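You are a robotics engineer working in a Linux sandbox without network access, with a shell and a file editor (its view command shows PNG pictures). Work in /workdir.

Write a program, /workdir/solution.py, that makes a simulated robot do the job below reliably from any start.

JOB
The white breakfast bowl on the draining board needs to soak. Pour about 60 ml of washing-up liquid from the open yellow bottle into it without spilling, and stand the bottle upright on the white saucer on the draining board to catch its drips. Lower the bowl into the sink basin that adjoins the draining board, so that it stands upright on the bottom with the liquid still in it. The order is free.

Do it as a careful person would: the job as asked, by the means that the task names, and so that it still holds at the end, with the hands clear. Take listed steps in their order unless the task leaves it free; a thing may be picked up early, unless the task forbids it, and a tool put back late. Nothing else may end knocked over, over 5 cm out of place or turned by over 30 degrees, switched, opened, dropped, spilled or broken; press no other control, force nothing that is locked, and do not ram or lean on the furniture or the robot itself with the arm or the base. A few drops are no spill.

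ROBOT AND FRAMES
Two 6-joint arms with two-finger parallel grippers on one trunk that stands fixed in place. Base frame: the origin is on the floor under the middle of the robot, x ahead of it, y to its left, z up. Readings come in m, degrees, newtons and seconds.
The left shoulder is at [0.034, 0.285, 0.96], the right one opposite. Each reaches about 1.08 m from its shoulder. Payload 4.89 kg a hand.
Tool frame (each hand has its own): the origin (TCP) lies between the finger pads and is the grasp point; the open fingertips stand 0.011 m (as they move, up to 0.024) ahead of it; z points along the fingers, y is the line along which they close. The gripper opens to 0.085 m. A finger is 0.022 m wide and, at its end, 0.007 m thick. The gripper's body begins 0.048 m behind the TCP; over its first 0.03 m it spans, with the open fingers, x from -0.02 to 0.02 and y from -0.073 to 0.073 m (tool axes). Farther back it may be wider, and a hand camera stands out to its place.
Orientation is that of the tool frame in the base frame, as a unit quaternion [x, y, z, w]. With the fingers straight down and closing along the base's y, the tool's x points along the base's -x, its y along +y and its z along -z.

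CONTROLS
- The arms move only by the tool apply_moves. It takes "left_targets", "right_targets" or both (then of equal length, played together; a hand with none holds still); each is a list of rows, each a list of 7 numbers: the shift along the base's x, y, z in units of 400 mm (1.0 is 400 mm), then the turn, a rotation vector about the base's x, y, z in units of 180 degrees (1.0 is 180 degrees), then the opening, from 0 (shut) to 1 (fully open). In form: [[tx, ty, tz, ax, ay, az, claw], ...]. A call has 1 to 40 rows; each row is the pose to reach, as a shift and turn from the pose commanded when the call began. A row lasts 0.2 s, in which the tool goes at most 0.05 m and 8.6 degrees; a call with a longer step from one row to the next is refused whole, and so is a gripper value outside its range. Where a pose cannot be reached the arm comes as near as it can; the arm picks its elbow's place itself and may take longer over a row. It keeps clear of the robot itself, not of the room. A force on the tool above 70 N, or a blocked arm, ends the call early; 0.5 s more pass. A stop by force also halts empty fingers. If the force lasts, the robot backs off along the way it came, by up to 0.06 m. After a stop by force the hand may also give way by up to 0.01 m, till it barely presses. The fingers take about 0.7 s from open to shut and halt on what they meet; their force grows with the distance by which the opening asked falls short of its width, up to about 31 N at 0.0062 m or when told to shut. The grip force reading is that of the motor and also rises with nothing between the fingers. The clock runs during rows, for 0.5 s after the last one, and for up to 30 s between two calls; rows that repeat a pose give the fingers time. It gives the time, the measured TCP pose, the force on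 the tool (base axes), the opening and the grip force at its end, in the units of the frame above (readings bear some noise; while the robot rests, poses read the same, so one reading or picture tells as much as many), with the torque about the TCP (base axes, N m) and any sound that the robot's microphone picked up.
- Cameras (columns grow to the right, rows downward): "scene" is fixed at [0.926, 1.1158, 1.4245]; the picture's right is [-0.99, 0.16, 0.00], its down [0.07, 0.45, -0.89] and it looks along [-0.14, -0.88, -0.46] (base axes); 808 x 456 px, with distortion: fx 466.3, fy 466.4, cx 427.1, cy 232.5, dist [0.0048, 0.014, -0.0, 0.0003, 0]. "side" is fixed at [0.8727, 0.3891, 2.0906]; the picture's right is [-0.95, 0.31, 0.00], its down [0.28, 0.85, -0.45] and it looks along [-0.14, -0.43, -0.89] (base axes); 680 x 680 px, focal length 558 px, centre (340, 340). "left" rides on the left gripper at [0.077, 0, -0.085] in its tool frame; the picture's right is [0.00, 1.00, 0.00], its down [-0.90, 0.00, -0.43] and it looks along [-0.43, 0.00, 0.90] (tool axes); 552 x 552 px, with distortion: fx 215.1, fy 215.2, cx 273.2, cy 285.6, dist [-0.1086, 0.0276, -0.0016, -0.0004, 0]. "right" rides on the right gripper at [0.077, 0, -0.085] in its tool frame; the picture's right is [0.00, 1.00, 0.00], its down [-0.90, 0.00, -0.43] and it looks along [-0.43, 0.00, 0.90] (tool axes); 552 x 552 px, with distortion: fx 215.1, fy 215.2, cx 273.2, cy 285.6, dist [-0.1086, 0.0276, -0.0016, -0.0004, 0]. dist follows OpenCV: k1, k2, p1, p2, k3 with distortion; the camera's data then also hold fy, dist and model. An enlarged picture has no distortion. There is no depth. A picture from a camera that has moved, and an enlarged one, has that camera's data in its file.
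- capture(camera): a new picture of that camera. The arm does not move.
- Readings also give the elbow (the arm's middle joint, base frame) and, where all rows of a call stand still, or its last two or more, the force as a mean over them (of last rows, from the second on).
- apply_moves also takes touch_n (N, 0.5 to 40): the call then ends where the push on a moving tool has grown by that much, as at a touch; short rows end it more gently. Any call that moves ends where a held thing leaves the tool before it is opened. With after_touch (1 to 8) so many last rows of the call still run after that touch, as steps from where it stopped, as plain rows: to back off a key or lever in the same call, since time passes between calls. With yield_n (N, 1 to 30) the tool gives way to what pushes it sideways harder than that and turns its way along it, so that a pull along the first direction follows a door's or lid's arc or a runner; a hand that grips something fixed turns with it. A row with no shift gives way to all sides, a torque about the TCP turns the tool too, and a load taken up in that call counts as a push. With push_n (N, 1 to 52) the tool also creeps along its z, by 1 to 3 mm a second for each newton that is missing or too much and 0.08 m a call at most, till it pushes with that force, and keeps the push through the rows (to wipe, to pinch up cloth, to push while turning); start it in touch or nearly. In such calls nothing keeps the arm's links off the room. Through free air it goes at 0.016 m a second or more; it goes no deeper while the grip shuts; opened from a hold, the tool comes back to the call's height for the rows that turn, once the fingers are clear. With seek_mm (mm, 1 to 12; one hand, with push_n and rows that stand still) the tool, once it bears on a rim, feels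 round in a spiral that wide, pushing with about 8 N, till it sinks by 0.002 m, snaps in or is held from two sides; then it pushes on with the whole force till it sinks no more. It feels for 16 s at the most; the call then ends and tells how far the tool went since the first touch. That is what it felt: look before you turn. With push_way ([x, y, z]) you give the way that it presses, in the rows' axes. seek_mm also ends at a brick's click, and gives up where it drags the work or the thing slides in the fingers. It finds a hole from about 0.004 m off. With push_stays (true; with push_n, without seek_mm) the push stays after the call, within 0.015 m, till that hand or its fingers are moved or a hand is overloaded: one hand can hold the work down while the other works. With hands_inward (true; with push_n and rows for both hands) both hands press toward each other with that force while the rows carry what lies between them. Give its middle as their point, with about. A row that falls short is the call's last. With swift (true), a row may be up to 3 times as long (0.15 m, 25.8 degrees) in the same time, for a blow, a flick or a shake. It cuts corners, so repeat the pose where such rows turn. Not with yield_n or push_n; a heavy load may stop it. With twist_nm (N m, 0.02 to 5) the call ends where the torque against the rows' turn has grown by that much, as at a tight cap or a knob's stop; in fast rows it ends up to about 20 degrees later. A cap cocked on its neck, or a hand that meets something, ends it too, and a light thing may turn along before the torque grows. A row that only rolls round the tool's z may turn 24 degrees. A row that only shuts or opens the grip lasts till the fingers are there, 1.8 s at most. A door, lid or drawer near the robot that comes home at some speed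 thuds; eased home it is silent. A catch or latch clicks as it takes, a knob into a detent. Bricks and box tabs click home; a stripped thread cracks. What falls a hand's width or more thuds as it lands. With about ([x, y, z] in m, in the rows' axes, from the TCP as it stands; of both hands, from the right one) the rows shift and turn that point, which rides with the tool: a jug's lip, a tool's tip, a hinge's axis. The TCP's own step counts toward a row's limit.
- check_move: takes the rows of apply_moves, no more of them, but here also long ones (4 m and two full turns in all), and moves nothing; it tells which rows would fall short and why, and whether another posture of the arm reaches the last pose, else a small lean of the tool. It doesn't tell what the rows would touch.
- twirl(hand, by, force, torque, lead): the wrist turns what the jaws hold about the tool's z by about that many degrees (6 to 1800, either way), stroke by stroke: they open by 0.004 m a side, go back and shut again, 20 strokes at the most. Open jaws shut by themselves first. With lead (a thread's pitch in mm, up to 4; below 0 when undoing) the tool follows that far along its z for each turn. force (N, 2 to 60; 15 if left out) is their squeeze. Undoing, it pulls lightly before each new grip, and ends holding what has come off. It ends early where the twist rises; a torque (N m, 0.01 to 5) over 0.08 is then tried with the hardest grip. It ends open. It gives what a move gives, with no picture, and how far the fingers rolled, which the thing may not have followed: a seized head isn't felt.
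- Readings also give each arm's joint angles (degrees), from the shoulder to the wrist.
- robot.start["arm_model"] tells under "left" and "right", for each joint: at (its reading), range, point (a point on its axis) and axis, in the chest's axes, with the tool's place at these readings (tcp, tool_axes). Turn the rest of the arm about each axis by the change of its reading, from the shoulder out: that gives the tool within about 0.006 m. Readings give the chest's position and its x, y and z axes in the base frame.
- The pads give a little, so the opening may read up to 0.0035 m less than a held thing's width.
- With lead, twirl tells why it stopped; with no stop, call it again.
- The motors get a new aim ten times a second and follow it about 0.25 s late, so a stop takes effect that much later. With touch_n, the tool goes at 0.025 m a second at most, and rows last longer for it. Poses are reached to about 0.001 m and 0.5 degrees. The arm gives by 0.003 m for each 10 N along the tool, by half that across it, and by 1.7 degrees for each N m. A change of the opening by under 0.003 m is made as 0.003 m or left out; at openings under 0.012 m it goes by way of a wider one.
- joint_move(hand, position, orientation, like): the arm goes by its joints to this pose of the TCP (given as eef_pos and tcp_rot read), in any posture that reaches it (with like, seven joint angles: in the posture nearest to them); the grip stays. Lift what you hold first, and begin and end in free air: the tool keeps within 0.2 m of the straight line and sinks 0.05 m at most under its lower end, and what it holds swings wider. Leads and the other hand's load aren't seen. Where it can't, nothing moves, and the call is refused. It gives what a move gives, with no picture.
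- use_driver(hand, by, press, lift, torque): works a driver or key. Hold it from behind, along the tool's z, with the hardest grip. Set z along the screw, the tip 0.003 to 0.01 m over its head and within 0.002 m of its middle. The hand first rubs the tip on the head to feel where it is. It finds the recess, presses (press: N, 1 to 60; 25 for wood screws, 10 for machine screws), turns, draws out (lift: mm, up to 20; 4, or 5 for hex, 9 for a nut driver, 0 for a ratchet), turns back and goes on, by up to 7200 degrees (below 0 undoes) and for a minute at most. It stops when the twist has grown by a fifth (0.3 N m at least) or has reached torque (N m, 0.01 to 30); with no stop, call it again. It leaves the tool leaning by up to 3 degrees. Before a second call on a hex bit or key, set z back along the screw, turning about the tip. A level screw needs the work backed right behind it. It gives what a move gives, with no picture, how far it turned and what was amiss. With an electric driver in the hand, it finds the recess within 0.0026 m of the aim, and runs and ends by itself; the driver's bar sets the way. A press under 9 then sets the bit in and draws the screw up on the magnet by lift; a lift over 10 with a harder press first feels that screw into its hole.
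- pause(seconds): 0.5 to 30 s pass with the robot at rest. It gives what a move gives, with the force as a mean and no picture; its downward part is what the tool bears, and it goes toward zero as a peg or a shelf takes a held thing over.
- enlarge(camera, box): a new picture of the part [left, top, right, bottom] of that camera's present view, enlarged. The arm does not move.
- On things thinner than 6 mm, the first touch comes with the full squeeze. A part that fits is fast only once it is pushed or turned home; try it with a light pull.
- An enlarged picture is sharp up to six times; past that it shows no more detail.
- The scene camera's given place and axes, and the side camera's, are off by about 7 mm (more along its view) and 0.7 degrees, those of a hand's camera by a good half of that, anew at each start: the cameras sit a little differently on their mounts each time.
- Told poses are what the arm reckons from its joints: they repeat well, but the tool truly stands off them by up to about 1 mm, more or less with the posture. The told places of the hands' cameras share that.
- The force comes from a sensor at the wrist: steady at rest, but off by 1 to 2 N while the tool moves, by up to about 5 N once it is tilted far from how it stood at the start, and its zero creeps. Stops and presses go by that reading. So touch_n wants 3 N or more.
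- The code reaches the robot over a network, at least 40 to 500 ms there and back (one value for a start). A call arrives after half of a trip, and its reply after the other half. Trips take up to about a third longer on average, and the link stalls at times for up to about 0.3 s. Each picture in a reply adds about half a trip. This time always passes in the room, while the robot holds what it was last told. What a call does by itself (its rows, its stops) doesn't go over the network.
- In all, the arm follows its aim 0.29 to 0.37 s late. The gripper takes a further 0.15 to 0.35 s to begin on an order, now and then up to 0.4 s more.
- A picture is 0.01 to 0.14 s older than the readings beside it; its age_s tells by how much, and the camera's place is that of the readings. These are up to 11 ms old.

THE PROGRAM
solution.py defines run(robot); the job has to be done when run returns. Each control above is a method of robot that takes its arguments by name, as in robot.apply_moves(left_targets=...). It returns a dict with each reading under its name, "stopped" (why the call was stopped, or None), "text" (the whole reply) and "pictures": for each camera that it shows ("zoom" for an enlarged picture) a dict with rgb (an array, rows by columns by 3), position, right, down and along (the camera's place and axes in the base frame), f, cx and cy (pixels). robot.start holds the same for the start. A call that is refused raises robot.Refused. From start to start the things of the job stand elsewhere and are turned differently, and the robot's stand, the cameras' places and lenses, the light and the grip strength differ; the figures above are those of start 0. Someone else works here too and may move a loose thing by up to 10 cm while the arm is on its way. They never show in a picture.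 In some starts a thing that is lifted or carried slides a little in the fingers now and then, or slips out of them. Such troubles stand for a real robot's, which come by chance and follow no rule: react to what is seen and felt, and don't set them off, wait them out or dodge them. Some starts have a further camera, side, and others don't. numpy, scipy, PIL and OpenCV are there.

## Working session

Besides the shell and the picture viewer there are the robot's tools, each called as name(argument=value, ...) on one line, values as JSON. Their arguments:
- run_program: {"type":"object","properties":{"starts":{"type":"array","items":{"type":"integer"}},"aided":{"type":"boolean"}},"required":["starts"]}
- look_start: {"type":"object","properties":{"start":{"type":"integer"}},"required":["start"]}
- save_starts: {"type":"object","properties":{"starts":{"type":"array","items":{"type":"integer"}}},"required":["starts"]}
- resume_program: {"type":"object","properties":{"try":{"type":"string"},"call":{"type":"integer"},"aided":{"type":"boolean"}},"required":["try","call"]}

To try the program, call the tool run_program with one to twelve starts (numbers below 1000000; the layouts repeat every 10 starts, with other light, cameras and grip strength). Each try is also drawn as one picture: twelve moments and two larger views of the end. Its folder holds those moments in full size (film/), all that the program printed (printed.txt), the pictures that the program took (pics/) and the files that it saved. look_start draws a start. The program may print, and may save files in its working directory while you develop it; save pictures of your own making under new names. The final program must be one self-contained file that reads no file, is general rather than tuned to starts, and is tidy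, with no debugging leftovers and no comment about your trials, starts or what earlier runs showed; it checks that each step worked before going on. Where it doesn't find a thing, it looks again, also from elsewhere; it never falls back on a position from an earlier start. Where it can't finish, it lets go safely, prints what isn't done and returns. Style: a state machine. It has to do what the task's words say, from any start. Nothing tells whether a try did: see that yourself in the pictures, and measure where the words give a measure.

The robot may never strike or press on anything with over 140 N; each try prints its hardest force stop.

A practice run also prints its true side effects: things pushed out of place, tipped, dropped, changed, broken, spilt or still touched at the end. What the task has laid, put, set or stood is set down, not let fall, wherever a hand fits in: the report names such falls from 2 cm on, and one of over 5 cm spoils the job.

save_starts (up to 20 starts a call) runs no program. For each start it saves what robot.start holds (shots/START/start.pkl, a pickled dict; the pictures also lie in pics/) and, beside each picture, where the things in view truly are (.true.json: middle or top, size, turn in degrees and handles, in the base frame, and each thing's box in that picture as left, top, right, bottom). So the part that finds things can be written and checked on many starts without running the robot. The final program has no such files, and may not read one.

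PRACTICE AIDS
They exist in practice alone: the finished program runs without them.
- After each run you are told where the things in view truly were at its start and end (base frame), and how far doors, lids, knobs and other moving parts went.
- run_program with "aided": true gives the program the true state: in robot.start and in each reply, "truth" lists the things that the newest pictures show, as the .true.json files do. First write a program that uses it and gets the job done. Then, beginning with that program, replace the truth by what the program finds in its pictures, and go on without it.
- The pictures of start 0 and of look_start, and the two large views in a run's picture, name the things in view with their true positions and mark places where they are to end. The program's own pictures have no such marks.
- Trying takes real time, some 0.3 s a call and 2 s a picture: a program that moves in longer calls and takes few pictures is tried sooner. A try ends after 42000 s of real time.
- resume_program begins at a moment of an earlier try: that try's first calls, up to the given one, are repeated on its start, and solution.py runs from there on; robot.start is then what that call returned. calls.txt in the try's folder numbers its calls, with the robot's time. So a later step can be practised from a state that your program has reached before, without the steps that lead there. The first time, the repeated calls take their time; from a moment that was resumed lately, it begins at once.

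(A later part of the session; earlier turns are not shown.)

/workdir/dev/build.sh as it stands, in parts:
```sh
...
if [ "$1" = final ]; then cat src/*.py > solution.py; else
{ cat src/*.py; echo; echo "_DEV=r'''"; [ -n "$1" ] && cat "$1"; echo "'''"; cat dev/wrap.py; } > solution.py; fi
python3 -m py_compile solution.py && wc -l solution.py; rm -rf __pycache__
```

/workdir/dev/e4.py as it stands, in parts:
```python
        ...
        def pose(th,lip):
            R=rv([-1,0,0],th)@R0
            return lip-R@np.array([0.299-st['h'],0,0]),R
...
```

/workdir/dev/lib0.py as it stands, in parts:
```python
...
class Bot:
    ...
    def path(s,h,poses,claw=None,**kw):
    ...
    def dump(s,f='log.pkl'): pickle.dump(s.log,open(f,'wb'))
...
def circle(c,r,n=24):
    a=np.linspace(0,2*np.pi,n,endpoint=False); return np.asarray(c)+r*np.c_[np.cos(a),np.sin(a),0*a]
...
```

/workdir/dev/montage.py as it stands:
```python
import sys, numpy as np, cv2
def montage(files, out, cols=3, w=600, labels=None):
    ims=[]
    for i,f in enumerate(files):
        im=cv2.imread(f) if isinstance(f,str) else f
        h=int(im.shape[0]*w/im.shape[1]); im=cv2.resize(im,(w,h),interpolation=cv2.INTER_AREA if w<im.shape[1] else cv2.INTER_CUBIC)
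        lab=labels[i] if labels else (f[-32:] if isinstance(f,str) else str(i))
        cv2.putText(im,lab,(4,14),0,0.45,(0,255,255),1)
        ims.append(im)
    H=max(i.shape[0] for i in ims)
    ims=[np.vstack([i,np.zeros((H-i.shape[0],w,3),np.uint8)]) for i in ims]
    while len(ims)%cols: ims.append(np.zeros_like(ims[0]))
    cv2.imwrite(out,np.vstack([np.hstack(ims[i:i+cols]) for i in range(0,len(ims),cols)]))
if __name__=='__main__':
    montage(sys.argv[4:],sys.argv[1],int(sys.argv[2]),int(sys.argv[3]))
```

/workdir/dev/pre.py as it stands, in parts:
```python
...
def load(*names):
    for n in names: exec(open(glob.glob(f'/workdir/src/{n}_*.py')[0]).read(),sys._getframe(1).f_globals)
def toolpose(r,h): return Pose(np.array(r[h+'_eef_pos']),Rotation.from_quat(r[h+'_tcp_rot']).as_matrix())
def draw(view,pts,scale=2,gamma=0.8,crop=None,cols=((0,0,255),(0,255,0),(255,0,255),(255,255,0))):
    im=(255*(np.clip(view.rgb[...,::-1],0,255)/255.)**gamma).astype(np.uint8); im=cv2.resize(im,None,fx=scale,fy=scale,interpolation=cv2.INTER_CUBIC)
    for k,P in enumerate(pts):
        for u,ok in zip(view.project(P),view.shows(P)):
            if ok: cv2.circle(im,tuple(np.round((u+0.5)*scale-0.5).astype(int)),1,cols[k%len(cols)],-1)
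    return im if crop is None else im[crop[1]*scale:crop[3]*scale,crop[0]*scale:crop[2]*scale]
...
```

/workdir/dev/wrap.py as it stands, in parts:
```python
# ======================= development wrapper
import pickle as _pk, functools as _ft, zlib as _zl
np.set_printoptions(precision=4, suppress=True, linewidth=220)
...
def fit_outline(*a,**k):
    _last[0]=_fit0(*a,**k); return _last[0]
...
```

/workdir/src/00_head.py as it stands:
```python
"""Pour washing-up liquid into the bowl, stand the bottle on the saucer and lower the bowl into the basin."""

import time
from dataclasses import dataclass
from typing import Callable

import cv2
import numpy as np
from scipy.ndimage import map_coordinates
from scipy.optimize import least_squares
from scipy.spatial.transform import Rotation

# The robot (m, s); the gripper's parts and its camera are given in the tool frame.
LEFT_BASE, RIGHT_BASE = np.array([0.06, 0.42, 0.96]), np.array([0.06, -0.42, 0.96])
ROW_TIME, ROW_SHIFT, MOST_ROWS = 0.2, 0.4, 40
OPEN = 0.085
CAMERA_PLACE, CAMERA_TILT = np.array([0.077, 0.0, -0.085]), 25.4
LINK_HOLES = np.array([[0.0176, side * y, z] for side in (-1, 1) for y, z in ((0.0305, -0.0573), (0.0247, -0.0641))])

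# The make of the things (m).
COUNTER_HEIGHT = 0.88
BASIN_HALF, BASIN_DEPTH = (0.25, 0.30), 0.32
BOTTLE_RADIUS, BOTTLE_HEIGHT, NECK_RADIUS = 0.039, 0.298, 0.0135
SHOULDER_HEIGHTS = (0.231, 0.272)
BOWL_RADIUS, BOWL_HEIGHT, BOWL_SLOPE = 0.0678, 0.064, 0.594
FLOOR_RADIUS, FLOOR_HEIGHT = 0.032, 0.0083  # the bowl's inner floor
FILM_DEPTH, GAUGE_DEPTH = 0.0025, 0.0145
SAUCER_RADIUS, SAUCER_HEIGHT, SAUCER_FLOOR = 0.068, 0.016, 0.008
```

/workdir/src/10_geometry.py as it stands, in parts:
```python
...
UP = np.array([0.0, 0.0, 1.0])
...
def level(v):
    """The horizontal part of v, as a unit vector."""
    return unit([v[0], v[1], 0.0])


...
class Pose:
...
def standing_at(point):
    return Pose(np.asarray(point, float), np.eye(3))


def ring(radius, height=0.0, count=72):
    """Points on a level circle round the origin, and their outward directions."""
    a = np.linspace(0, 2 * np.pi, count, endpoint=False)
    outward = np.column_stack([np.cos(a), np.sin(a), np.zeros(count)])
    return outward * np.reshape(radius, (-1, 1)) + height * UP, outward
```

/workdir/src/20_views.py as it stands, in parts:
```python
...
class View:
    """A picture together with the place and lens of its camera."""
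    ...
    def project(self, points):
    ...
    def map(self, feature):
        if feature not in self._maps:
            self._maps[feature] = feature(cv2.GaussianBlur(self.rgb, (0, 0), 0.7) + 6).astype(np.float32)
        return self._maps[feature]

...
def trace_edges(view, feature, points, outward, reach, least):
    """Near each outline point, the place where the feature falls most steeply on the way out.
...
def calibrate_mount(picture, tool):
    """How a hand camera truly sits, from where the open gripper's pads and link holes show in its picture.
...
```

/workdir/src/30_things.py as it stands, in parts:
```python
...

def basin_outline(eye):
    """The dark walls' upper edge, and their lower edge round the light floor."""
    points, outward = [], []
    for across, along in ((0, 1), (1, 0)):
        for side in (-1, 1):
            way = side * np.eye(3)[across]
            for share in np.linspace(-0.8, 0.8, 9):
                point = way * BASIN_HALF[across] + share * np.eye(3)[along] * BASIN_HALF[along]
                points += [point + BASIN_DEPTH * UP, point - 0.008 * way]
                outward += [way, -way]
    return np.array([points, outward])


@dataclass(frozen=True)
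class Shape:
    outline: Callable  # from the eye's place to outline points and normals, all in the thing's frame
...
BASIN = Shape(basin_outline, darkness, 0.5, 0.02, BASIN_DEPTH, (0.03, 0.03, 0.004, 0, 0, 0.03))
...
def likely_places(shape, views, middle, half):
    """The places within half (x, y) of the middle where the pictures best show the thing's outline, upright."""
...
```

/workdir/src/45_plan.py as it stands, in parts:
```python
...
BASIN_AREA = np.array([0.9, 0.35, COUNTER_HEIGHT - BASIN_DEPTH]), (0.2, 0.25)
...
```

View /workdir/view/g1.png

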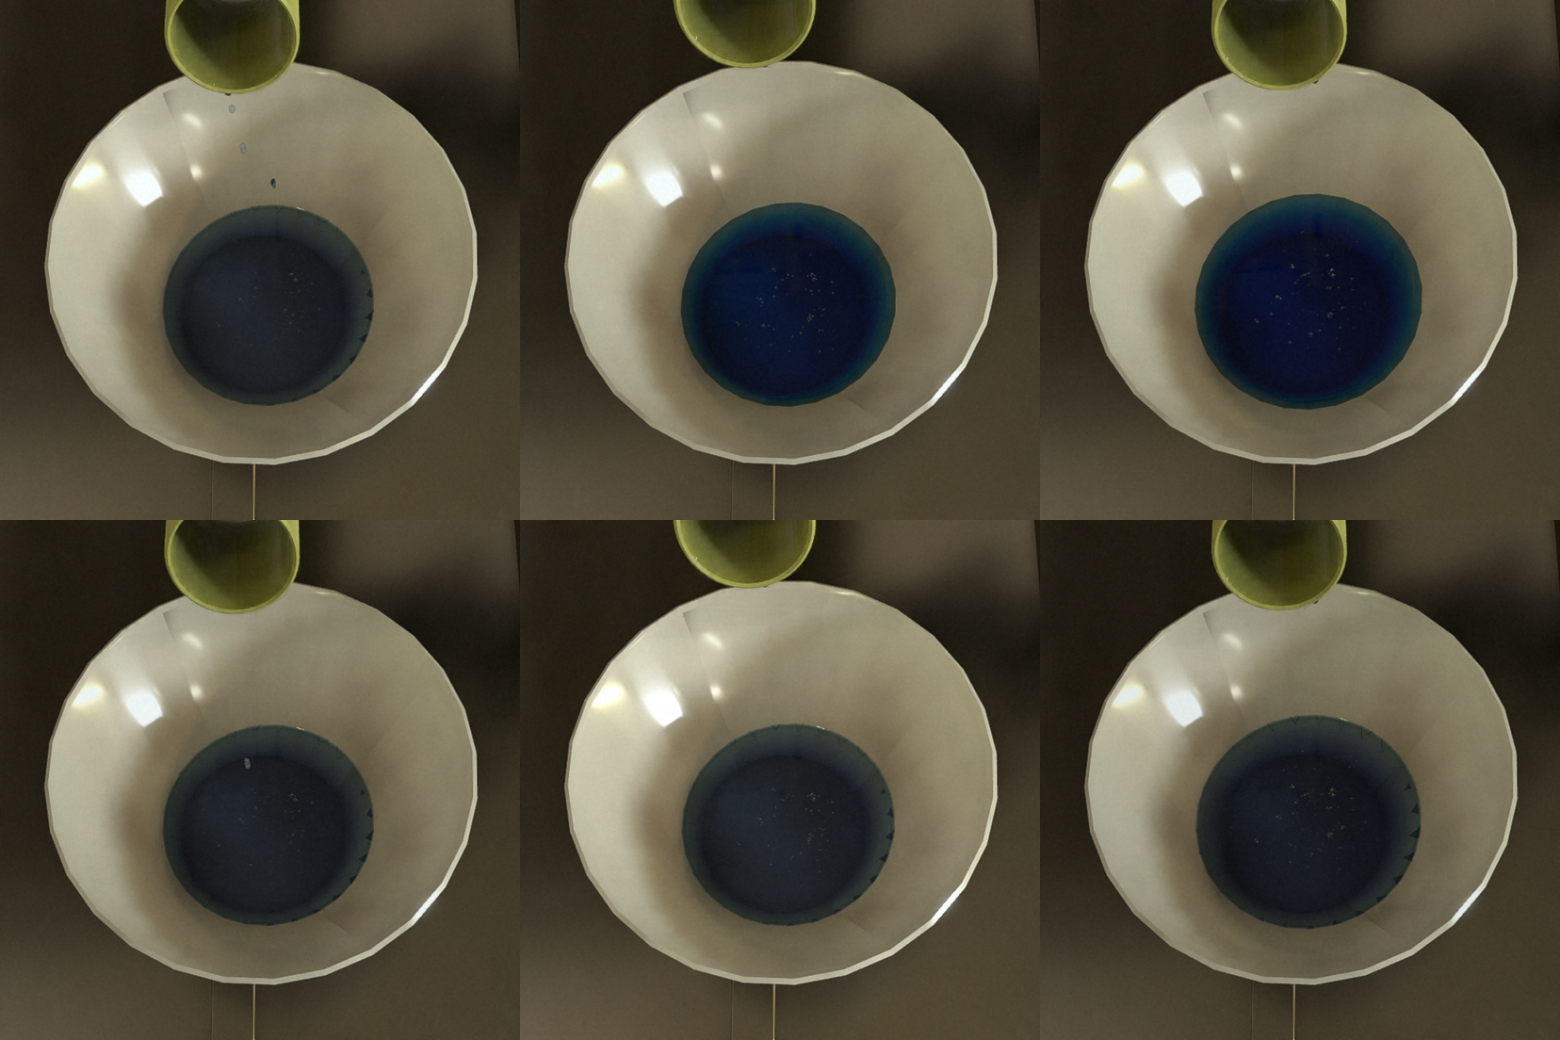

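```bash
cd /workdir; cat > dev/t_b44.py <<'E'
exec(open('dev/pre.py').read())
load('00','10','20','30','40','45','50')
L=pickle.load(open('runs/013_start44/log.pkl','rb'))
last=None; ims=[]
for i,(st,n,kw,r,dt) in enumerate(L[:22]):
    if 'time_s' in r and 'left_eef_pos' in r: last=r
    if n=='capture' and kw['camera']=='left':
        p=r['pictures']['left']; tool=toolpose(last,'left')
        m=calibrate_mount(p,tool); v=View(p,tool,m)
        print(i+1,st,None if m is None else (m.p,np.degrees(Rotation.from_matrix(m.R).as_rotvec())))
        t=[t for t in r['truth'] if t['name']=='right sink bowl']
        if len(ims) in (0,2):
            print(t)
            for pl in likely_places(BASIN,[v],*BASIN_AREA):
                f=fit_outline(BASIN,[v],standing_at(pl)); print(pl,f.pose.p,f.support,f.visible)
        c=np.array(t[0].get('centre',t[0].get('top'))) if t else np.array([0.885,0.365,0.56])
        ims.append(draw(v,[np.r_[c[:2],0.56]+basin_outline(None)[0]],scale=1,gamma=0.6))
cv2.imwrite('view/g1.png',np.hstack([ims[0],ims[2]]))
E
python3 dev/t_b44.py; head -20 runs/013_start44/printed.txt
```

```text
5 survey (array([ 0.0047, -0.0049, -0.0017]), array([ 0.2094,  0.1612, -0.1268]))
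[{'name': 'right sink bowl', 'top': [0.885, 0.365, 0.56], 'size': [0.54, 0.43], 'yaw': -90.0}]
[0.89 0.36 0.56] [0.8919 0.3652 0.5636] 0.5961538461538461 0.7222222222222222
[0.89 0.44 0.56] [0.8856 0.436  0.5542] 0.3488372093023256 0.5972222222222222
[0.77 0.36 0.56] [0.7624 0.3657 0.5628] 0.5370370370370371 0.75
[0.89 0.24 0.56] [0.8845 0.2475 0.5538] 0.2857142857142857 0.875
7 survey (array([ 0.0046, -0.0051, -0.0019]), array([ 0.128 ,  0.1634, -0.1531]))
12 survey (array([ 0.0043, -0.0048, -0.0017]), array([ 0.2795,  0.113 , -0.14  ]))
[{'name': 'right sink bowl', 'top': [0.885, 0.365, 0.56], 'size': [0.54, 0.43], 'yaw': -90.0}]
[0.89 0.36 0.56] [0.8921 0.3632 0.5696] 0.6785714285714286 0.7777777777777778
[0.75 0.38 0.56] [0.7462 0.3753 0.5512] 0.4107142857142857 0.7777777777777778
[0.97 0.34 0.56] [0.9736 0.3477 0.5523] 0.49230769230769234 0.9027777777777778
[0.89 0.46 0.56] [0.891 0.45  0.558] 0.24 0.6944444444444444
14 survey (array([ 0.0047, -0.0052, -0.0017]), array([ 0.1523,  0.186 , -0.1714]))
18 take_bottle (array([ 0.0046, -0.0052, -0.0016]), array([ 0.2761,  0.1898, -0.1964]))
21 take_bottle (array([ 0.0046, -0.0053, -0.0016]), array([ 0.2272,  0.1827, -0.2003]))
== prepare call 0 t 0 real 0 weight 0.00
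== survey call 2 t 7.7 real 15 weight 0.00
    find basin FAILED sup 0.29 vis 0.88 err [  -0.5 -117.5   -6.2] tilt 0.0/None old None
survey: the basin is not to be seen
== recover call 7 t 17.8 real 37 weight 0.00
== survey call 9 t 20.9 real 43 weight 0.00
    find basin err [ 6.2 -2.6  9.8] tilt 0.0/None 
    find bottle err [-5.5  0.3  4.4] tilt 0.9/0 
    find saucer err [-2.5 -3.1  3.2] tilt 3.7/2 
    find bowl err [-0.8 -1.7  1.8] tilt 0.5/0 
== take_bottle call 15 t 29.7 real 64 weight 0.00
    confirm bottle err [-3.8  0.6  3.3] tilt 1.3/0 sup 0.70 vis 1.00
    confirm bottle err [-3.5  0.4  2.8] tilt 1.5/0 sup 0.68 vis 1.00
    confirm bottle err [-3.7  0.3  2.5] tilt 1.4/0 sup 0.68 vis 1.00
    confirm bottle err [1.  2.  2.7] tilt 0.9/0 sup 0.83 vis 1.00
    confirm bottle err [1.8 1.  2.5] tilt 0.9/0 sup 0.87 vis 1.00
    hold err [1.5 0.8 0.6] tilt 0.2/1 sup 0.76 vis 1.00 hold [-0.1562  0.      0.0013] [ 0.9996 -0.      0.0276] open 0.0733
== aim_bottle call 37 t 53.1 real 127 weight 5.70
    confirm bowl err [-0.3 -1.9  3.3] tilt 1.2/0 sup 0.92 vis 1.00
    hold err [1.4 0.5 1.2] tilt 0.1/1 sup 0.73 vis 1.00 hold [-0.1559  0.      0.0007] [ 0.9995 -0.      0.0307] open 0.0733
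```

View /workdir/view/g1.png

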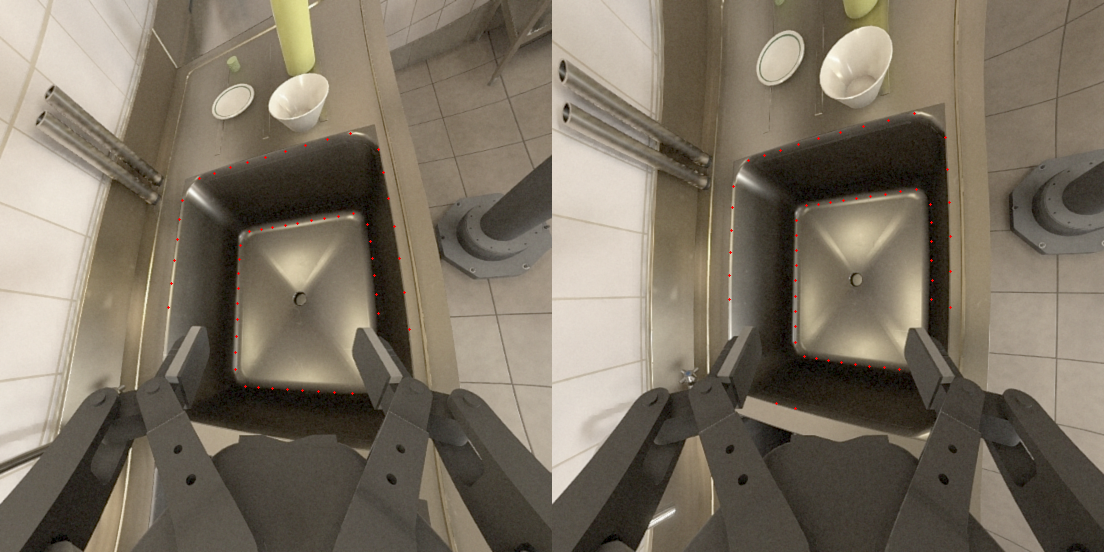

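```bash
cd /workdir; cat > dev/t_basin.py <<'E'
exec(open('dev/pre.py').read())
load('00','10','20','30','40','45','50')
import os
if not os.path.exists('dev/basins.pkl'):
    D=[]
    for f in sorted(glob.glob('runs/01[0-3]*/log.pkl')):
        L=pickle.load(open(f,'rb')); last=None; k=0
        if len(L[0])!=5: continue
        for i,(st,n,kw,r,dt) in enumerate(L):
            if 'left_eef_pos' in r: last=r
            if st=='survey' and n=='capture' and kw['camera']=='left':
                k+=1
                if k%2:
                    p=r['pictures']['left']; tool=toolpose(last,'left')
                    t=[t for t in r['truth'] if t['name']=='right sink bowl']
                    D.append((f[5:-8],p,tool.p,tool.R,t[0]['top']))
    pickle.dump(D,open('dev/basins.pkl','wb'))
D=pickle.load(open('dev/basins.pkl','rb'))
V=[]
for name,p,tp,tR,top in D:
    tool=Pose(tp,tR); V.append((name,View(p,tool,calibrate_mount(p,tool)),np.array(top)))
if __name__=='__main__':
    ims=[]
    for name,v,top in V[:24]:
        g=np.arange(-0.06,0.06,0.0006); X=top+np.stack(list(np.meshgrid(g,g))+[np.zeros((len(g),len(g)))],-1)
        u=v.project(X).astype(np.float32); im=cv2.remap(v.rgb[...,::-1].astype(np.uint8),u[...,0],u[...,1],cv2.INTER_CUBIC)
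        cv2.circle(im,(100,100),2,(0,0,255),-1); ims.append(im)
    while len(ims)%8: ims.append(0*ims[0])
    cv2.imwrite('view/g1.png',np.vstack([np.hstack(ims[i:i+8]) for i in range(0,len(ims),8)])); print(len(V))
E
python3 dev/t_basin.py
```

```text
22
```

View /workdir/view/g1.png

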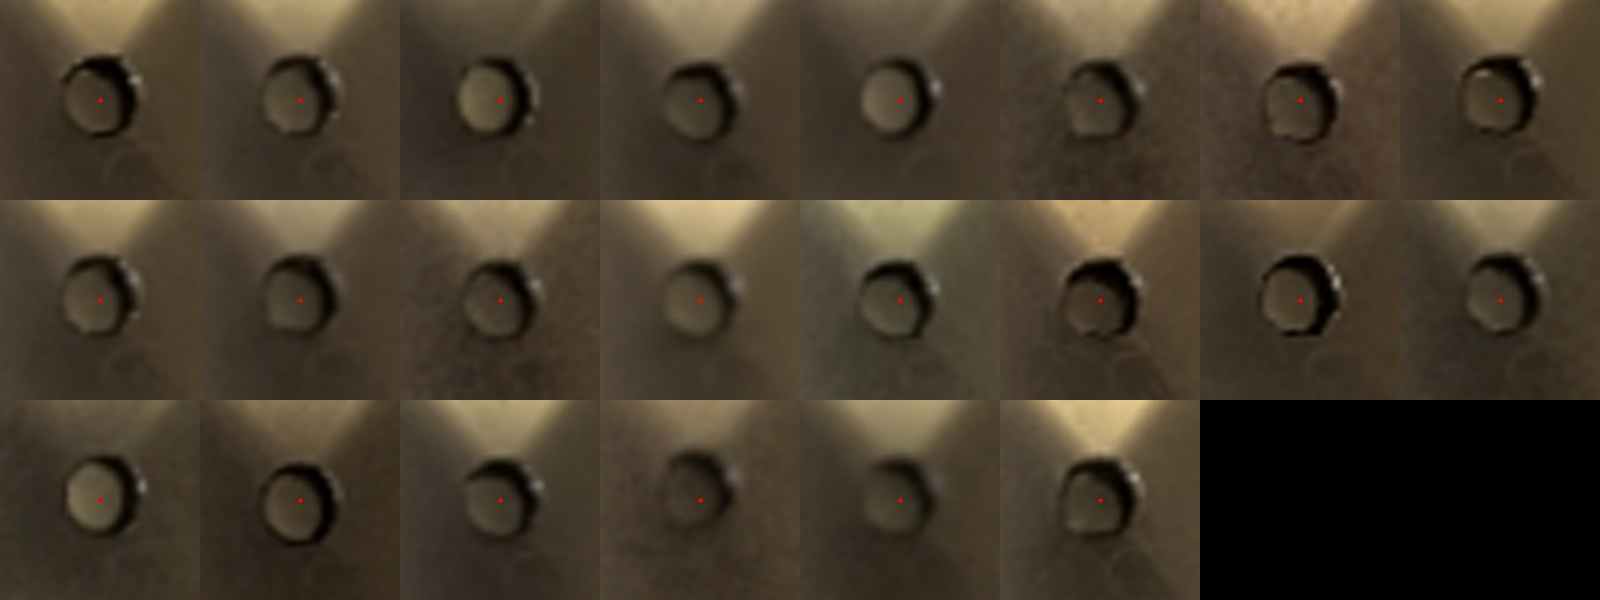

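```bash
cd /workdir; cat > dev/t_basin2.py <<'E'
__name__='x'
exec(open('dev/t_basin.py').read())
def outl(inset,ndrain,nlow=9):
    def f(eye):
        points, outward = [], []
        for across, along in ((0, 1), (1, 0)):
            for side in (-1, 1):
                way = side * np.eye(3)[across]
                for k,share in enumerate(np.linspace(-0.8, 0.8, 9)):
                    point = way * BASIN_HALF[across] + share * np.eye(3)[along] * BASIN_HALF[along]
                    points += [point + BASIN_DEPTH * UP]; outward += [way]
                    if nlow==9 or (nlow and k%2): points += [point - inset * way]; outward+=[-way]
        o=np.array([points, outward])
        return np.concatenate([o,np.array(ring(0.023,0,ndrain))],1) if ndrain else o
    return f
for inset,nd,nl in ((0.008,0,9),(0.008,24,9),(0.008,24,4),(0.012,24,4),(0.008,24,0)):
    S=Shape(outl(inset,nd,nl),darkness,0.5,0.02,BASIN_DEPTH,BASIN.leeway); good=[];bad=[];err=[]
    for name,v,top in V:
        fs=[fit_outline(S,[v],standing_at(pl)) for pl in likely_places(S,[v],*BASIN_AREA)]
        g=[f for f in fs if np.linalg.norm((f.pose.p-top)[:2])<0.03]; b=[f for f in fs if np.linalg.norm((f.pose.p-top)[:2])>=0.03]
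        good.append(max([f.support for f in g]+[0])); bad.append(max(f.support for f in b))
        if g: err.append(g[0].pose.p-top)
    print(inset,nd,nl,'good',np.sort(good)[:4].round(2),'bad',np.sort(bad)[-4:].round(2),'err mean',(np.mean(err,0)*1e3).round(1),'max',(np.abs(err).max(0)*1e3).round(1))
E
python3 dev/t_basin2.py
```

```text
0.008 0 9 good [0.6  0.63 0.65 0.66] bad [0.55 0.57 0.6  0.63] err mean [4.9 1.8 4. ] max [ 7.1 12.9  9.6]
0.008 24 9 good [0.49 0.51 0.57 0.58] bad [0.46 0.46 0.46 0.48] err mean [ 1.3  0.  -1.8] max [ 6.  15.3  8.1]
0.008 24 4 good [0.48 0.55 0.56 0.59] bad [0.44 0.44 0.44 0.46] err mean [ 0.2 -1.2 -4.7] max [1.9 7.2 9.2]
0.012 24 4 good [0.55 0.55 0.56 0.59] bad [0.41 0.43 0.44 0.49] err mean [-0.1 -2.6 -5.5] max [1.7 9.6 8.7]
0.008 24 0 good [0.45 0.56 0.6  0.6 ] bad [0.42 0.48 0.51 0.55] err mean [-0.7 -1.8 -6.5] max [ 3.8 15.8 10.6]
```

```bash
cd /workdir; cat > dev/t_basin3.py <<'E'
__name__='x'
exec(open('dev/t_basin.py').read())
P,O=basin_outline(None)
P=np.r_[P,ring(0.023,0,12)[0]]; O=np.r_[O,ring(0.023,0,12)[1]]
R=[]
for name,v,top in V:
    found,normal,clear=trace_edges(v,darkness,top+P,O,0.02,0.1)
    px=np.sum((found-v.project(top+P))*normal,1); sc=np.sum((v.project(top+P+0.001*O)-v.project(top+P))*normal,1)
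    R.append(np.where(clear,px/sc,np.nan))
R=np.array(R); np.set_printoptions(precision=1)
import warnings; warnings.simplefilter('ignore')
for e,n in enumerate(('x-','x+','y-','y+')):
    for k,w in enumerate(('top','low')):
        s=R[:,e*18+k:e*18+18:2]; print(n,w,'med',np.nanmedian(s,0),'sd',np.nanstd(s,0))
print('drain',np.nanmedian(R[:,72:],0),np.nanstd(R[:,72:],0))
E
python3 dev/t_basin3.py
```

```text
x- top med [-1.4 -1.7 -1.8 -1.5 -1.6 -1.6 -1.3  nan  nan] sd [1.  0.9 0.8 0.7 0.6 0.7 0.6 nan nan]
x- low med [7.2 4.6 5.  4.5 5.  5.6 6.5 nan nan] sd [3.1 1.5 1.3 1.5 1.3 1.5 0.8 nan nan]
x+ top med [ -7.8 -11.  -10.6 -10.5 -10.4 -10.2  -9.8   nan   nan] sd [1.2 1.6 1.4 1.5 1.7 1.8 1.6 nan nan]
x+ low med [ -9.2  -9.   -8.8  -7.9  -8.8  -8.8  -9.5 -10.4  -9.7] sd [1.5 1.5 1.7 1.7 2.1 1.9 1.7 2.2 2.2]
y- top med [-5.8  6.6 -0.7 -5.8 -2.4 -2.9  7.3  6.9 -6.8] sd [2.7 3.8 6.7 4.5 4.3 6.1 4.3 2.9 7.9]
y- low med [-11.7 -11.4  -9.7   0.8   0.7 -19.8 -19.1 -20.6 -12.3] sd [ 4.1  9.4  8.6 10.2 10.5  6.2  4.3  4.7  8.6]
y+ top med [ nan  3.2  3.1  2.5  2.1  2.   2.   1.8 -7.9] sd [nan 0.1 0.6 0.6 0.8 1.  0.8 1.1 0. ]
y+ low med [ nan -1.4 -1.4 -0.7 -0.9 -1.4 -2.5 -2.5  2.7] sd [nan 2.1 2.6 3.5 2.4 2.8 2.9 3.  4.4]
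drain [ -2.9  -1.4   1.6   3.6 -26.2 -26.  -25.9   2.8   3.1   1.5  -1.1  -3.9] [ 1.2  1.8  2.1  2.3 15.8  6.4 10.4  9.1  2.4  2.2  1.6  1.3]
```

```bash
cd /workdir; cat > dev/t_basin2.py <<'E'
__name__='x'
exec(open('dev/t_basin.py').read())
def outl(tops,lows,nd,ny=9):
    def f(eye):
        P,O=[],[]
        for (lo,hi),z,sg in ((tops,BASIN_DEPTH,1),(lows,0,-1)):
            for a in (0,1):
                for side,b in ((-1,lo),(1,hi)):
                    for s in np.linspace(0.1,0.9,9 if (a==0 or side==1) else ny):
                        p=np.array(lo)+s*(np.array(hi)-lo); p[a]=b[a]; P.append(np.r_[p,z]); O.append(sg*side*np.eye(3)[a])
        o=np.array([P,O]); d=np.array(ring(0.023,0,nd or 4))
        return np.concatenate([o,d[:,d[1,:,0]>-0.3]],1) if nd else o
    return f
T=((-0.2485,-0.297),(0.24,0.302)); Lw=((-0.237,-0.302),(0.251,0.294))
src=open('src/30_things.py').read()
for sharp in (0.0004,0.002):
  exec(src.replace('0.0004)','%f)'%sharp))
  for nd,ny in ((0,9),(0,4),(24,9),(24,4)):
    S=Shape(outl(T,Lw,nd,ny),darkness,0.5,0.02,BASIN_DEPTH,BASIN.leeway); good=[];bad=[];err=[];first=0
    for name,v,top in V:
        fs=[fit_outline(S,[v],standing_at(pl)) for pl in likely_places(S,[v],*BASIN_AREA)]
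        g=[f for f in fs if np.linalg.norm((f.pose.p-top)[:2])<0.03]; b=[f for f in fs if np.linalg.norm((f.pose.p-top)[:2])>=0.03]
        good.append(max([f.support for f in g]+[0])); bad.append(max(f.support for f in b)); first+=bool(g) and g[0] is fs[0]
        if g: err.append(g[0].pose.p-top)
    print(sharp,nd,ny,first,'good',np.sort(good)[:4].round(2),'bad',np.sort(bad)[-4:].round(2),'err mean',(np.mean(err,0)*1e3).round(1),'max',(np.abs(err).max(0)*1e3).round(1))
E
python3 dev/t_basin2.py
```

```text
0.0004 0 9 22 good [0.72 0.77 0.77 0.78] bad [0.62 0.65 0.66 0.67] err mean [ 0.1 -3.2  0.8] max [ 2.2 20.   4.3]
0.0004 0 4 22 good [0.85 0.86 0.86 0.86] bad [0.76 0.77 0.8  0.81] err mean [ 0.1 -1.3  0.2] max [2.2 8.7 2.1]
0.0004 24 9 22 good [0.72 0.76 0.77 0.77] bad [0.48 0.49 0.51 0.52] err mean [-0.1 -1.3  0.4] max [1.8 7.3 2.9]
0.0004 24 4 22 good [0.84 0.86 0.86 0.88] bad [0.51 0.51 0.51 0.53] err mean [-0.1 -0.4 -0. ] max [1.6 5.6 1.8]
0.002 0 9 22 good [0.91 0.92 0.93 0.94] bad [0.68 0.69 0.7  0.72] err mean [ 0.1 -2.6  1. ] max [ 2.1 21.7  3.7]
0.002 0 4 22 good [0.92 0.95 0.95 0.95] bad [0.83 0.83 0.83 0.84] err mean [ 0.1 -1.4  0.3] max [2.1 8.3 2.1]
0.002 24 9 22 good [0.94 0.94 0.94 0.95] bad [0.53 0.53 0.57 0.57] err mean [-0.2 -1.5  0.6] max [1.8 7.3 3.1]
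0.002 24 4 22 good [0.91 0.95 0.95 0.95] bad [0.54 0.56 0.56 0.62] err mean [-0.1 -0.4  0.1] max [1.7 6.  1.9]
```

```bash
cd /workdir; python3 - <<'E'
import re
s=open('src/00_head.py').read()
s=s.replace("import time\n","")
s=s.replace("BASIN_HALF, BASIN_DEPTH = (0.25, 0.30), 0.32\n","BASIN_DEPTH, DRAIN_RADIUS = 0.32, 0.023\nBASIN_TOP, BASIN_FLOOR = [(-0.2485, -0.297), (0.24, 0.302)], [(-0.237, -0.302), (0.251, 0.294)]  # corners, from the drain\n")
open('src/00_head.py','w').write(s)
s=open('src/30_things.py').read()
a=s.index("def basin_outline"); b=s.index("@dataclass(frozen=True)")
s=s[:a]+'''def basin_outline(eye):
    """The dark walls' upper edge, their lower edge round the light floor, and the drain's dark side."""
    points, outward = [], []
    for corners, height, facing in ((BASIN_TOP, BASIN_DEPTH, 1), (BASIN_FLOOR, 0.0, -1)):
        low, high = np.column_stack([corners, [height, height]])
        for across, side, count in ((0, -1, 9), (0, 1, 9), (1, -1, 4), (1, 1, 9)):
            edge = low + np.linspace(0.1, 0.9, count)[:, None] * (high - low)
            edge[:, across] = (low if side < 0 else high)[across]
            points += list(edge)
            outward += [facing * side * np.eye(3)[across]] * count
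    drain = np.array(ring(DRAIN_RADIUS, 0.0, 24))
    return np.concatenate([[points, outward], drain[:, drain[1] @ level(eye) < 0.5]], 1)


'''+s[b:]
open('src/30_things.py','w').write(s)
w=open('dev/wrap.py').read().replace("import pickle as _pk,","import time, pickle as _pk,")
open('dev/wrap.py','w').write(w)
E
cat > dev/t_basin4.py <<'E'
__name__='x'
exec(open('dev/t_basin.py').read())
good=[];bad=[];err=[]
for name,v,top in V:
    fs=[fit_outline(BASIN,[v],standing_at(pl)) for pl in likely_places(BASIN,[v],*BASIN_AREA)]
    g=[f for f in fs if np.linalg.norm((f.pose.p-top)[:2])<0.03]; b=[f for f in fs if np.linalg.norm((f.pose.p-top)[:2])>=0.03]
    good.append(max([f.support for f in g]+[0])); bad.append(max(f.support for f in b))
    if g: err.append(g[0].pose.p-top)
print('good',np.sort(good)[:4].round(2),'bad',np.sort(bad)[-4:].round(2),'err mean',(np.mean(err,0)*1e3).round(1),'max',(np.abs(err).max(0)*1e3).round(1))
E
python3 dev/t_basin4.py
python3 - <<'E'
import re,glob,collections
D=collections.defaultdict(list)
for f in sorted(glob.glob('/workdir/runs/01[1-3]*/printed.txt')):
    st=None;k=0
    for l in open(f):
        if l.startswith('=='): st=l.split()[1]; k=0
        m=re.search(r'sup ([\d.]+) vis ([\d.]+)',l)
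        if m and 'FAILED' not in l:
            k+=1; D[(st,k,' '.join(l.split()[:2]))].append((float(m[1]),float(m[2])))
for k,v in D.items():
    if len(v)>3: print(k,len(v),'sup min %.2f med %.2f  vis min %.2f'%(min(x[0] for x in v),sorted(x[0] for x in v)[len(v)//2],min(x[1] for x in v)))
E
```

```text
good [0.86 0.88 0.88 0.9 ] bad [0.52 0.52 0.52 0.54] err mean [-0.2 -0.9  0.1] max [1.8 6.3 1.9]
('take_bottle', 1, 'confirm bottle') 18 sup min 0.70 med 0.88  vis min 1.00
('take_bottle', 2, 'confirm bottle') 18 sup min 0.68 med 0.88  vis min 1.00
('take_bottle', 3, 'confirm bottle') 18 sup min 0.68 med 0.87  vis min 1.00
('take_bottle', 4, 'confirm bottle') 18 sup min 0.72 med 0.83  vis min 1.00
('take_bottle', 5, 'confirm bottle') 18 sup min 0.63 med 0.82  vis min 1.00
('take_bottle', 6, 'hold err') 18 sup min 0.68 med 0.79  vis min 1.00
('aim_bottle', 1, 'confirm bowl') 19 sup min 0.92 med 1.00  vis min 0.89
('aim_bottle', 2, 'hold err') 19 sup min 0.60 med 0.73  vis min 1.00
('aim_bottle', 3, 'confirm bowl') 18 sup min 1.00 med 1.00  vis min 1.00
('aim_bottle', 4, 'hold err') 18 sup min 0.61 med 0.75  vis min 0.50
('aim_bottle', 5, 'confirm bowl') 18 sup min 1.00 med 1.00  vis min 1.00
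('aim_bottle', 6, 'gauge call') 9 sup min 1.00 med 1.00  vis min 1.00
('aim_bottle', 7, 'confirm bowl') 9 sup min 1.00 med 1.00  vis min 1.00
('aim_bottle', 8, 'gauge call') 9 sup min 1.00 med 1.00  vis min 1.00
('aim_bottle', 9, 'confirm bowl') 9 sup min 1.00 med 1.00  vis min 1.00
('aim_bottle', 10, 'gauge call') 9 sup min 1.00 med 1.00  vis min 1.00
('stand_bottle', 1, 'confirm saucer') 18 sup min 1.00 med 1.00  vis min 1.00
('stand_bottle', 2, 'confirm saucer') 18 sup min 0.73 med 0.75  vis min 1.00
('stand_bottle', 3, 'hold err') 18 sup min 0.72 med 0.90  vis min 0.77
('stand_bottle', 4, 'confirm saucer') 18 sup min 0.77 med 0.78  vis min 1.00
('stand_bottle', 5, 'hold err') 18 sup min 0.75 med 0.92  vis min 0.94
('stand_bottle', 6, 'hold err') 18 sup min 0.72 med 0.92  vis min 1.00
('stand_bottle', 7, 'confirm bottle') 18 sup min 0.90 med 0.95  vis min 1.00
('take_bowl', 1, 'confirm bowl') 20 sup min 0.99 med 1.00  vis min 1.00
('take_bowl', 2, 'confirm bowl') 20 sup min 0.77 med 1.00  vis min 0.82
('take_bowl', 3, 'confirm bowl') 18 sup min 0.81 med 0.92  vis min 0.77
('take_bowl', 4, 'confirm bowl') 18 sup min 0.75 med 0.80  vis min 0.74
('take_bowl', 5, 'bowl hold') 18 sup min 0.78 med 0.86  vis min 0.46
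('lower_bowl', 1, 'bowl hold') 18 sup min 0.81 med 0.88  vis min 0.46
('lower_bowl', 2, 'bowl hold') 18 sup min 0.82 med 0.86  vis min 0.46
('inspect', 1, 'confirm bowl') 18 sup min 0.83 med 0.90  vis min 0.94
('inspect', 2, 'confirm bowl') 18 sup min 0.83 med 0.91  vis min 0.94
('inspect', 3, 'gauge call') 9 sup min 0.83 med 0.91  vis min 0.96
('inspect', 4, 'confirm bowl') 9 sup min 0.85 med 0.92  vis min 0.96
('inspect', 5, 'gauge call') 9 sup min 0.85 med 0.92  vis min 0.96
('inspect', 6, 'confirm bowl') 9 sup min 0.83 med 0.92  vis min 0.96
('inspect', 7, 'gauge call') 9 sup min 0.83 med 0.92  vis min 0.96
('start_flow', 1, 'gauge call') 6 sup min 0.93 med 1.00  vis min 1.00
('start_flow', 2, 'gauge call') 6 sup min 0.93 med 0.99  vis min 1.00
('start_flow', 3, 'gauge call') 6 sup min 0.90 med 0.96  vis min 1.00
('start_flow', 4, 'gauge call') 6 sup min 0.90 med 0.96  vis min 1.00
('start_flow', 5, 'gauge call') 6 sup min 0.92 med 0.96  vis min 1.00
('start_flow', 6, 'gauge call') 6 sup min 0.92 med 0.96  vis min 1.00
('start_flow', 7, 'gauge call') 6 sup min 0.92 med 0.94  vis min 1.00
('start_flow', 8, 'gauge call') 6 sup min 0.93 med 0.93  vis min 1.00
('start_flow', 9, 'gauge call') 6 sup min 0.90 med 0.94  vis min 1.00
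('start_flow', 10, 'gauge call') 6 sup min 0.92 med 0.93  vis min 1.00
('start_flow', 11, 'gauge call') 6 sup min 0.92 med 0.94  vis min 1.00
('start_flow', 12, 'gauge call') 6 sup min 0.92 med 0.93  vis min 1.00
('start_flow', 13, 'gauge call') 6 sup min 0.92 med 0.93  vis min 1.00
('start_flow', 14, 'gauge call') 5 sup min 0.92 med 0.94  vis min 1.00
('start_flow', 15, 'gauge call') 5 sup min 0.93 med 0.94  vis min 1.00
('start_flow', 16, 'gauge call') 5 sup min 0.94 med 0.94  vis min 1.00
('start_flow', 17, 'gauge call') 5 sup min 0.92 med 0.93  vis min 1.00
('start_flow', 18, 'gauge call') 5 sup min 0.92 med 0.94  vis min 1.00
('start_flow', 19, 'gauge call') 5 sup min 0.92 med 0.93  vis min 1.00
('start_flow', 20, 'gauge call') 5 sup min 0.92 med 0.94  vis min 1.00
('start_flow', 21, 'gauge call') 5 sup min 0.92 med 0.94  vis min 1.00
('start_flow', 22, 'gauge call') 5 sup min 0.92 med 0.93  vis min 1.00
('start_flow', 23, 'gauge call') 4 sup min 0.93 med 0.94  vis min 1.00
('meter_flow', 1, 'gauge call') 6 sup min 0.93 med 0.96  vis min 1.00
('meter_flow', 2, 'gauge call') 6 sup min 0.96 med 1.00  vis min 1.00
('meter_flow', 3, 'gauge call') 6 sup min 0.96 med 1.00  vis min 1.00
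('meter_flow', 4, 'gauge call') 6 sup min 0.96 med 1.00  vis min 1.00
('meter_flow', 5, 'gauge call') 6 sup min 0.96 med 1.00  vis min 1.00
('check_amount', 1, 'gauge call') 6 sup min 0.94 med 1.00  vis min 1.00
('check_amount', 2, 'gauge call') 6 sup min 0.94 med 1.00  vis min 1.00
('check_amount', 3, 'gauge call') 6 sup min 0.93 med 1.00  vis min 1.00
('meter_flow', 6, 'gauge call') 5 sup min 0.96 med 1.00  vis min 1.00
('meter_flow', 7, 'gauge call') 5 sup min 0.96 med 1.00  vis min 1.00
('meter_flow', 8, 'gauge call') 5 sup min 0.96 med 1.00  vis min 1.00
('meter_flow', 9, 'gauge call') 5 sup min 0.96 med 1.00  vis min 1.00
('meter_flow', 10, 'gauge call') 5 sup min 0.96 med 1.00  vis min 1.00
('aim_bottle', 6, 'confirm bowl') 9 sup min 1.00 med 1.00  vis min 1.00
('inspect', 3, 'confirm bowl') 9 sup min 0.85 med 0.94  vis min 0.94
```

```bash
cd /workdir; cat > dev/t_dip.py <<'E'
import re,glob,numpy as np
np.set_printoptions(precision=2,suppress=True,linewidth=200)
from scipy.optimize import least_squares
R=[]
for s in range(41,50):
    prev=0
    for l in open(f'runs/013_start{s}/printed.txt'):
        m=re.search(r'from ([\d.]+) peak ([\d.]+) back ([\d.]+) dose \S+ total ([\d.]+) \(first ([\d.]+)',l)
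        if 'VARIANT' in l: brim=float(l.split()[-1])
        if m:
            f,p,b,t,fi=map(float,m.groups()); R.append((s,s%3,f,p,b-p+12,prev,t-prev,brim)); prev=t
R=np.array(R)
for v in range(3):
    D=R[(R[:,1]==v)&(R[:,6]>1.5)]; ss=sorted(set(D[:,0]))
    A=np.column_stack([D[:,3]-90,D[:,5],D[:,4]]+[D[:,0]==s for s in ss]).astype(float)
    for cols in ([0,1,3,4,5],[0,1,2,3,4,5]):
        c=np.linalg.lstsq(A[:,cols],D[:,6],rcond=None)[0]; r=D[:,6]-A[:,cols]@c
        print(v,len(D),c,'ml/deg depletion %.0f'%(-c[0]/c[1]),'rms %.1f'%np.sqrt((r**2).sum()/(len(D)-len(cols))),'thr-brim',90-c[-3:]/c[0]-np.array([D[D[:,0]==s][0,7] for s in ss]))
    print('   ',np.c_[D[:,6],r][np.argsort(D[:,6])].T.round(0))
E
python3 dev/t_dip.py; python3 - <<'E'
import pickle,numpy as np
from scipy.spatial.transform import Rotation as R
L=pickle.load(open('/workdir/runs/013_start44/log.pkl','rb'))
last=None;cmd=None
for i,(st,n,kw,r,dt) in enumerate(L):
    if n=='joint_move': cmd=(np.array(kw['position']),R.from_quat(kw['orientation']))
    if n=='apply_moves' and 'right_targets' in kw and cmd is not None:
        row=np.array(kw['right_targets'][-1]); cmd=(cmd[0]+0.4*row[:3],R.from_rotvec(row[3:6]*np.pi)*cmd[1])
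        if r['stopped']: break
        print(i+1,st,((np.array(r['right_eef_pos'])-cmd[0])*1e3).round(1),np.degrees((R.from_quat(r['right_tcp_rot'])*cmd[1].inv()).as_rotvec()).round(2))
E
```

```text
0 22 [ 8.34 -0.19 -7.86 -1.49 19.34] ml/deg depletion 43 rms 3.6 thr-brim [5.52 5.26 4.59]
0 22 [ 8.21 -0.18  5.77 -7.69 -1.66 18.95] ml/deg depletion 45 rms 3.6 thr-brim [5.52 5.28 4.6 ]
    [[ 2.  3.  6.  6.  6.  6.  8. 10. 12. 13. 14. 15. 16. 16. 18. 19. 20. 22. 22. 26. 28. 34.]
 [ 2. -1.  3. -4. -5. -1. -2. -1.  2.  7. -3. -1. -1. -3. -3. -2.  1.  3.  0. -1.  3.  7.]]
1 22 [ 6.94 -0.16 10.66 -2.81 -4.13] ml/deg depletion 43 rms 5.2 thr-brim [3.27 5.22 4.96]
1 22 [ 6.15 -0.16 16.93 12.63  0.05 -0.74] ml/deg depletion 40 rms 4.4 thr-brim [2.76 4.8  4.48]
    [[ 3.  3.  4.  4.  5.  7.  8. 12. 12. 12. 13. 15. 17. 17. 17. 18. 21. 24. 26. 27. 29. 30.]
 [-4.  3. -2.  2.  0. -2. -4.  1. -6. -1. -6.  3. -1. -2. -3.  5. -4.  4. -1.  2.  5.  9.]]
2 21 [ 9.62 -0.22  7.19 -1.91 28.48] ml/deg depletion 43 rms 4.1 thr-brim [4.51 5.01 4.03]
2 21 [ 9.93 -0.24  7.86  7.   -1.75 29.23] ml/deg depletion 42 rms 3.9 thr-brim [4.56 4.99 4.05]
    [[ 2.  2.  7. 10. 10. 11. 12. 13. 15. 15. 16. 16. 17. 17. 18. 20. 21. 21. 22. 26. 30.]
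 [ 2. -2. -0.  1. -9. -1. -1. -3. -2. -1.  0. -1.  1.  4.  1.  2. -3.  2.  3. -1.  9.]]
3 survey [ 0.3 -0.2  0. ] [0.02 0.09 0.01]
8 recover [ 0.2 -0.2  0. ] [0.02 0.09 0.01]
9 recover [ 0.  -0.1  0. ] [-0.07  0.08 -0.06]
10 survey [-0.3  0.  -0.2] [ 0.17  0.2  -0.18]
16 take_bottle [-0.1 -0.2 -0.1] [ 0.09 -0.09 -0.03]
19 take_bottle [ 0.3  0.2 -0.1] [ 0.08 -0.11  0.09]
22 take_bottle [-0.4  0.   0.1] [ 0.19 -0.13  0.22]
25 take_bottle [-0.5  0.  -0. ] [ 0.06 -0.1  -0.03]
28 take_bottle [ 0.1 -0.1  0. ] [-0.09  0.06  0.15]
31 take_bottle [ 0.   0.4 -0.4] [-0.07 -0.01 -0.13]
33 take_bottle [-0.4 -0.1 -0.2] [ 0.1  -0.06 -0.14]
34 take_bottle [ 0.1 -0.  -0.1] [ 0.03 -0.21 -0.05]
39 aim_bottle [ 0.3 -0.2 -0.2] [ 0.06 -0.26  0.19]
44 aim_bottle [-0.  -0.3 -0.2] [ 0.26  0.3  -0.17]
49 pour [-0.2 -0.1 -0.3] [-0.17  0.18 -0.1 ]
52 pour [ 0.  -0.5  0.1] [0.2  0.25 0.1 ]
55 pour [-0.  -0.5 -0.3] [-0.11  0.17  0.28]
60 pour [ 0.2 -0.1  0.3] [-0.02  0.19 -0.17]
65 pour [-0.2  0.2  0.1] [ 0.19  0.2  -0.1 ]
70 pour [ 0.4  0.2 -0.3] [ 0.14 -0.04 -0.04]
75 pour [-0.3 -0.1 -0.1] [-0.05  0.06  0.04]
80 pour [ 0.2  0.2 -0.7] [-0.09  0.21  0.17]
85 pour [-0.  -0.2 -0.2] [ 0.32  0.26 -0.04]
90 end_pouring [ 0.3 -0.1 -0.2] [-0.08  0.14  0.01]
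94 stand_bottle [ 0.  -0.3 -0.8] [0.09 0.02 0.05]
98 stand_bottle [ 0.1 -0.3 -0.3] [-0.09  0.04  0.11]
102 stand_bottle [-0.1 -0.  -0.1] [ 0.14 -0.01 -0.04]
```

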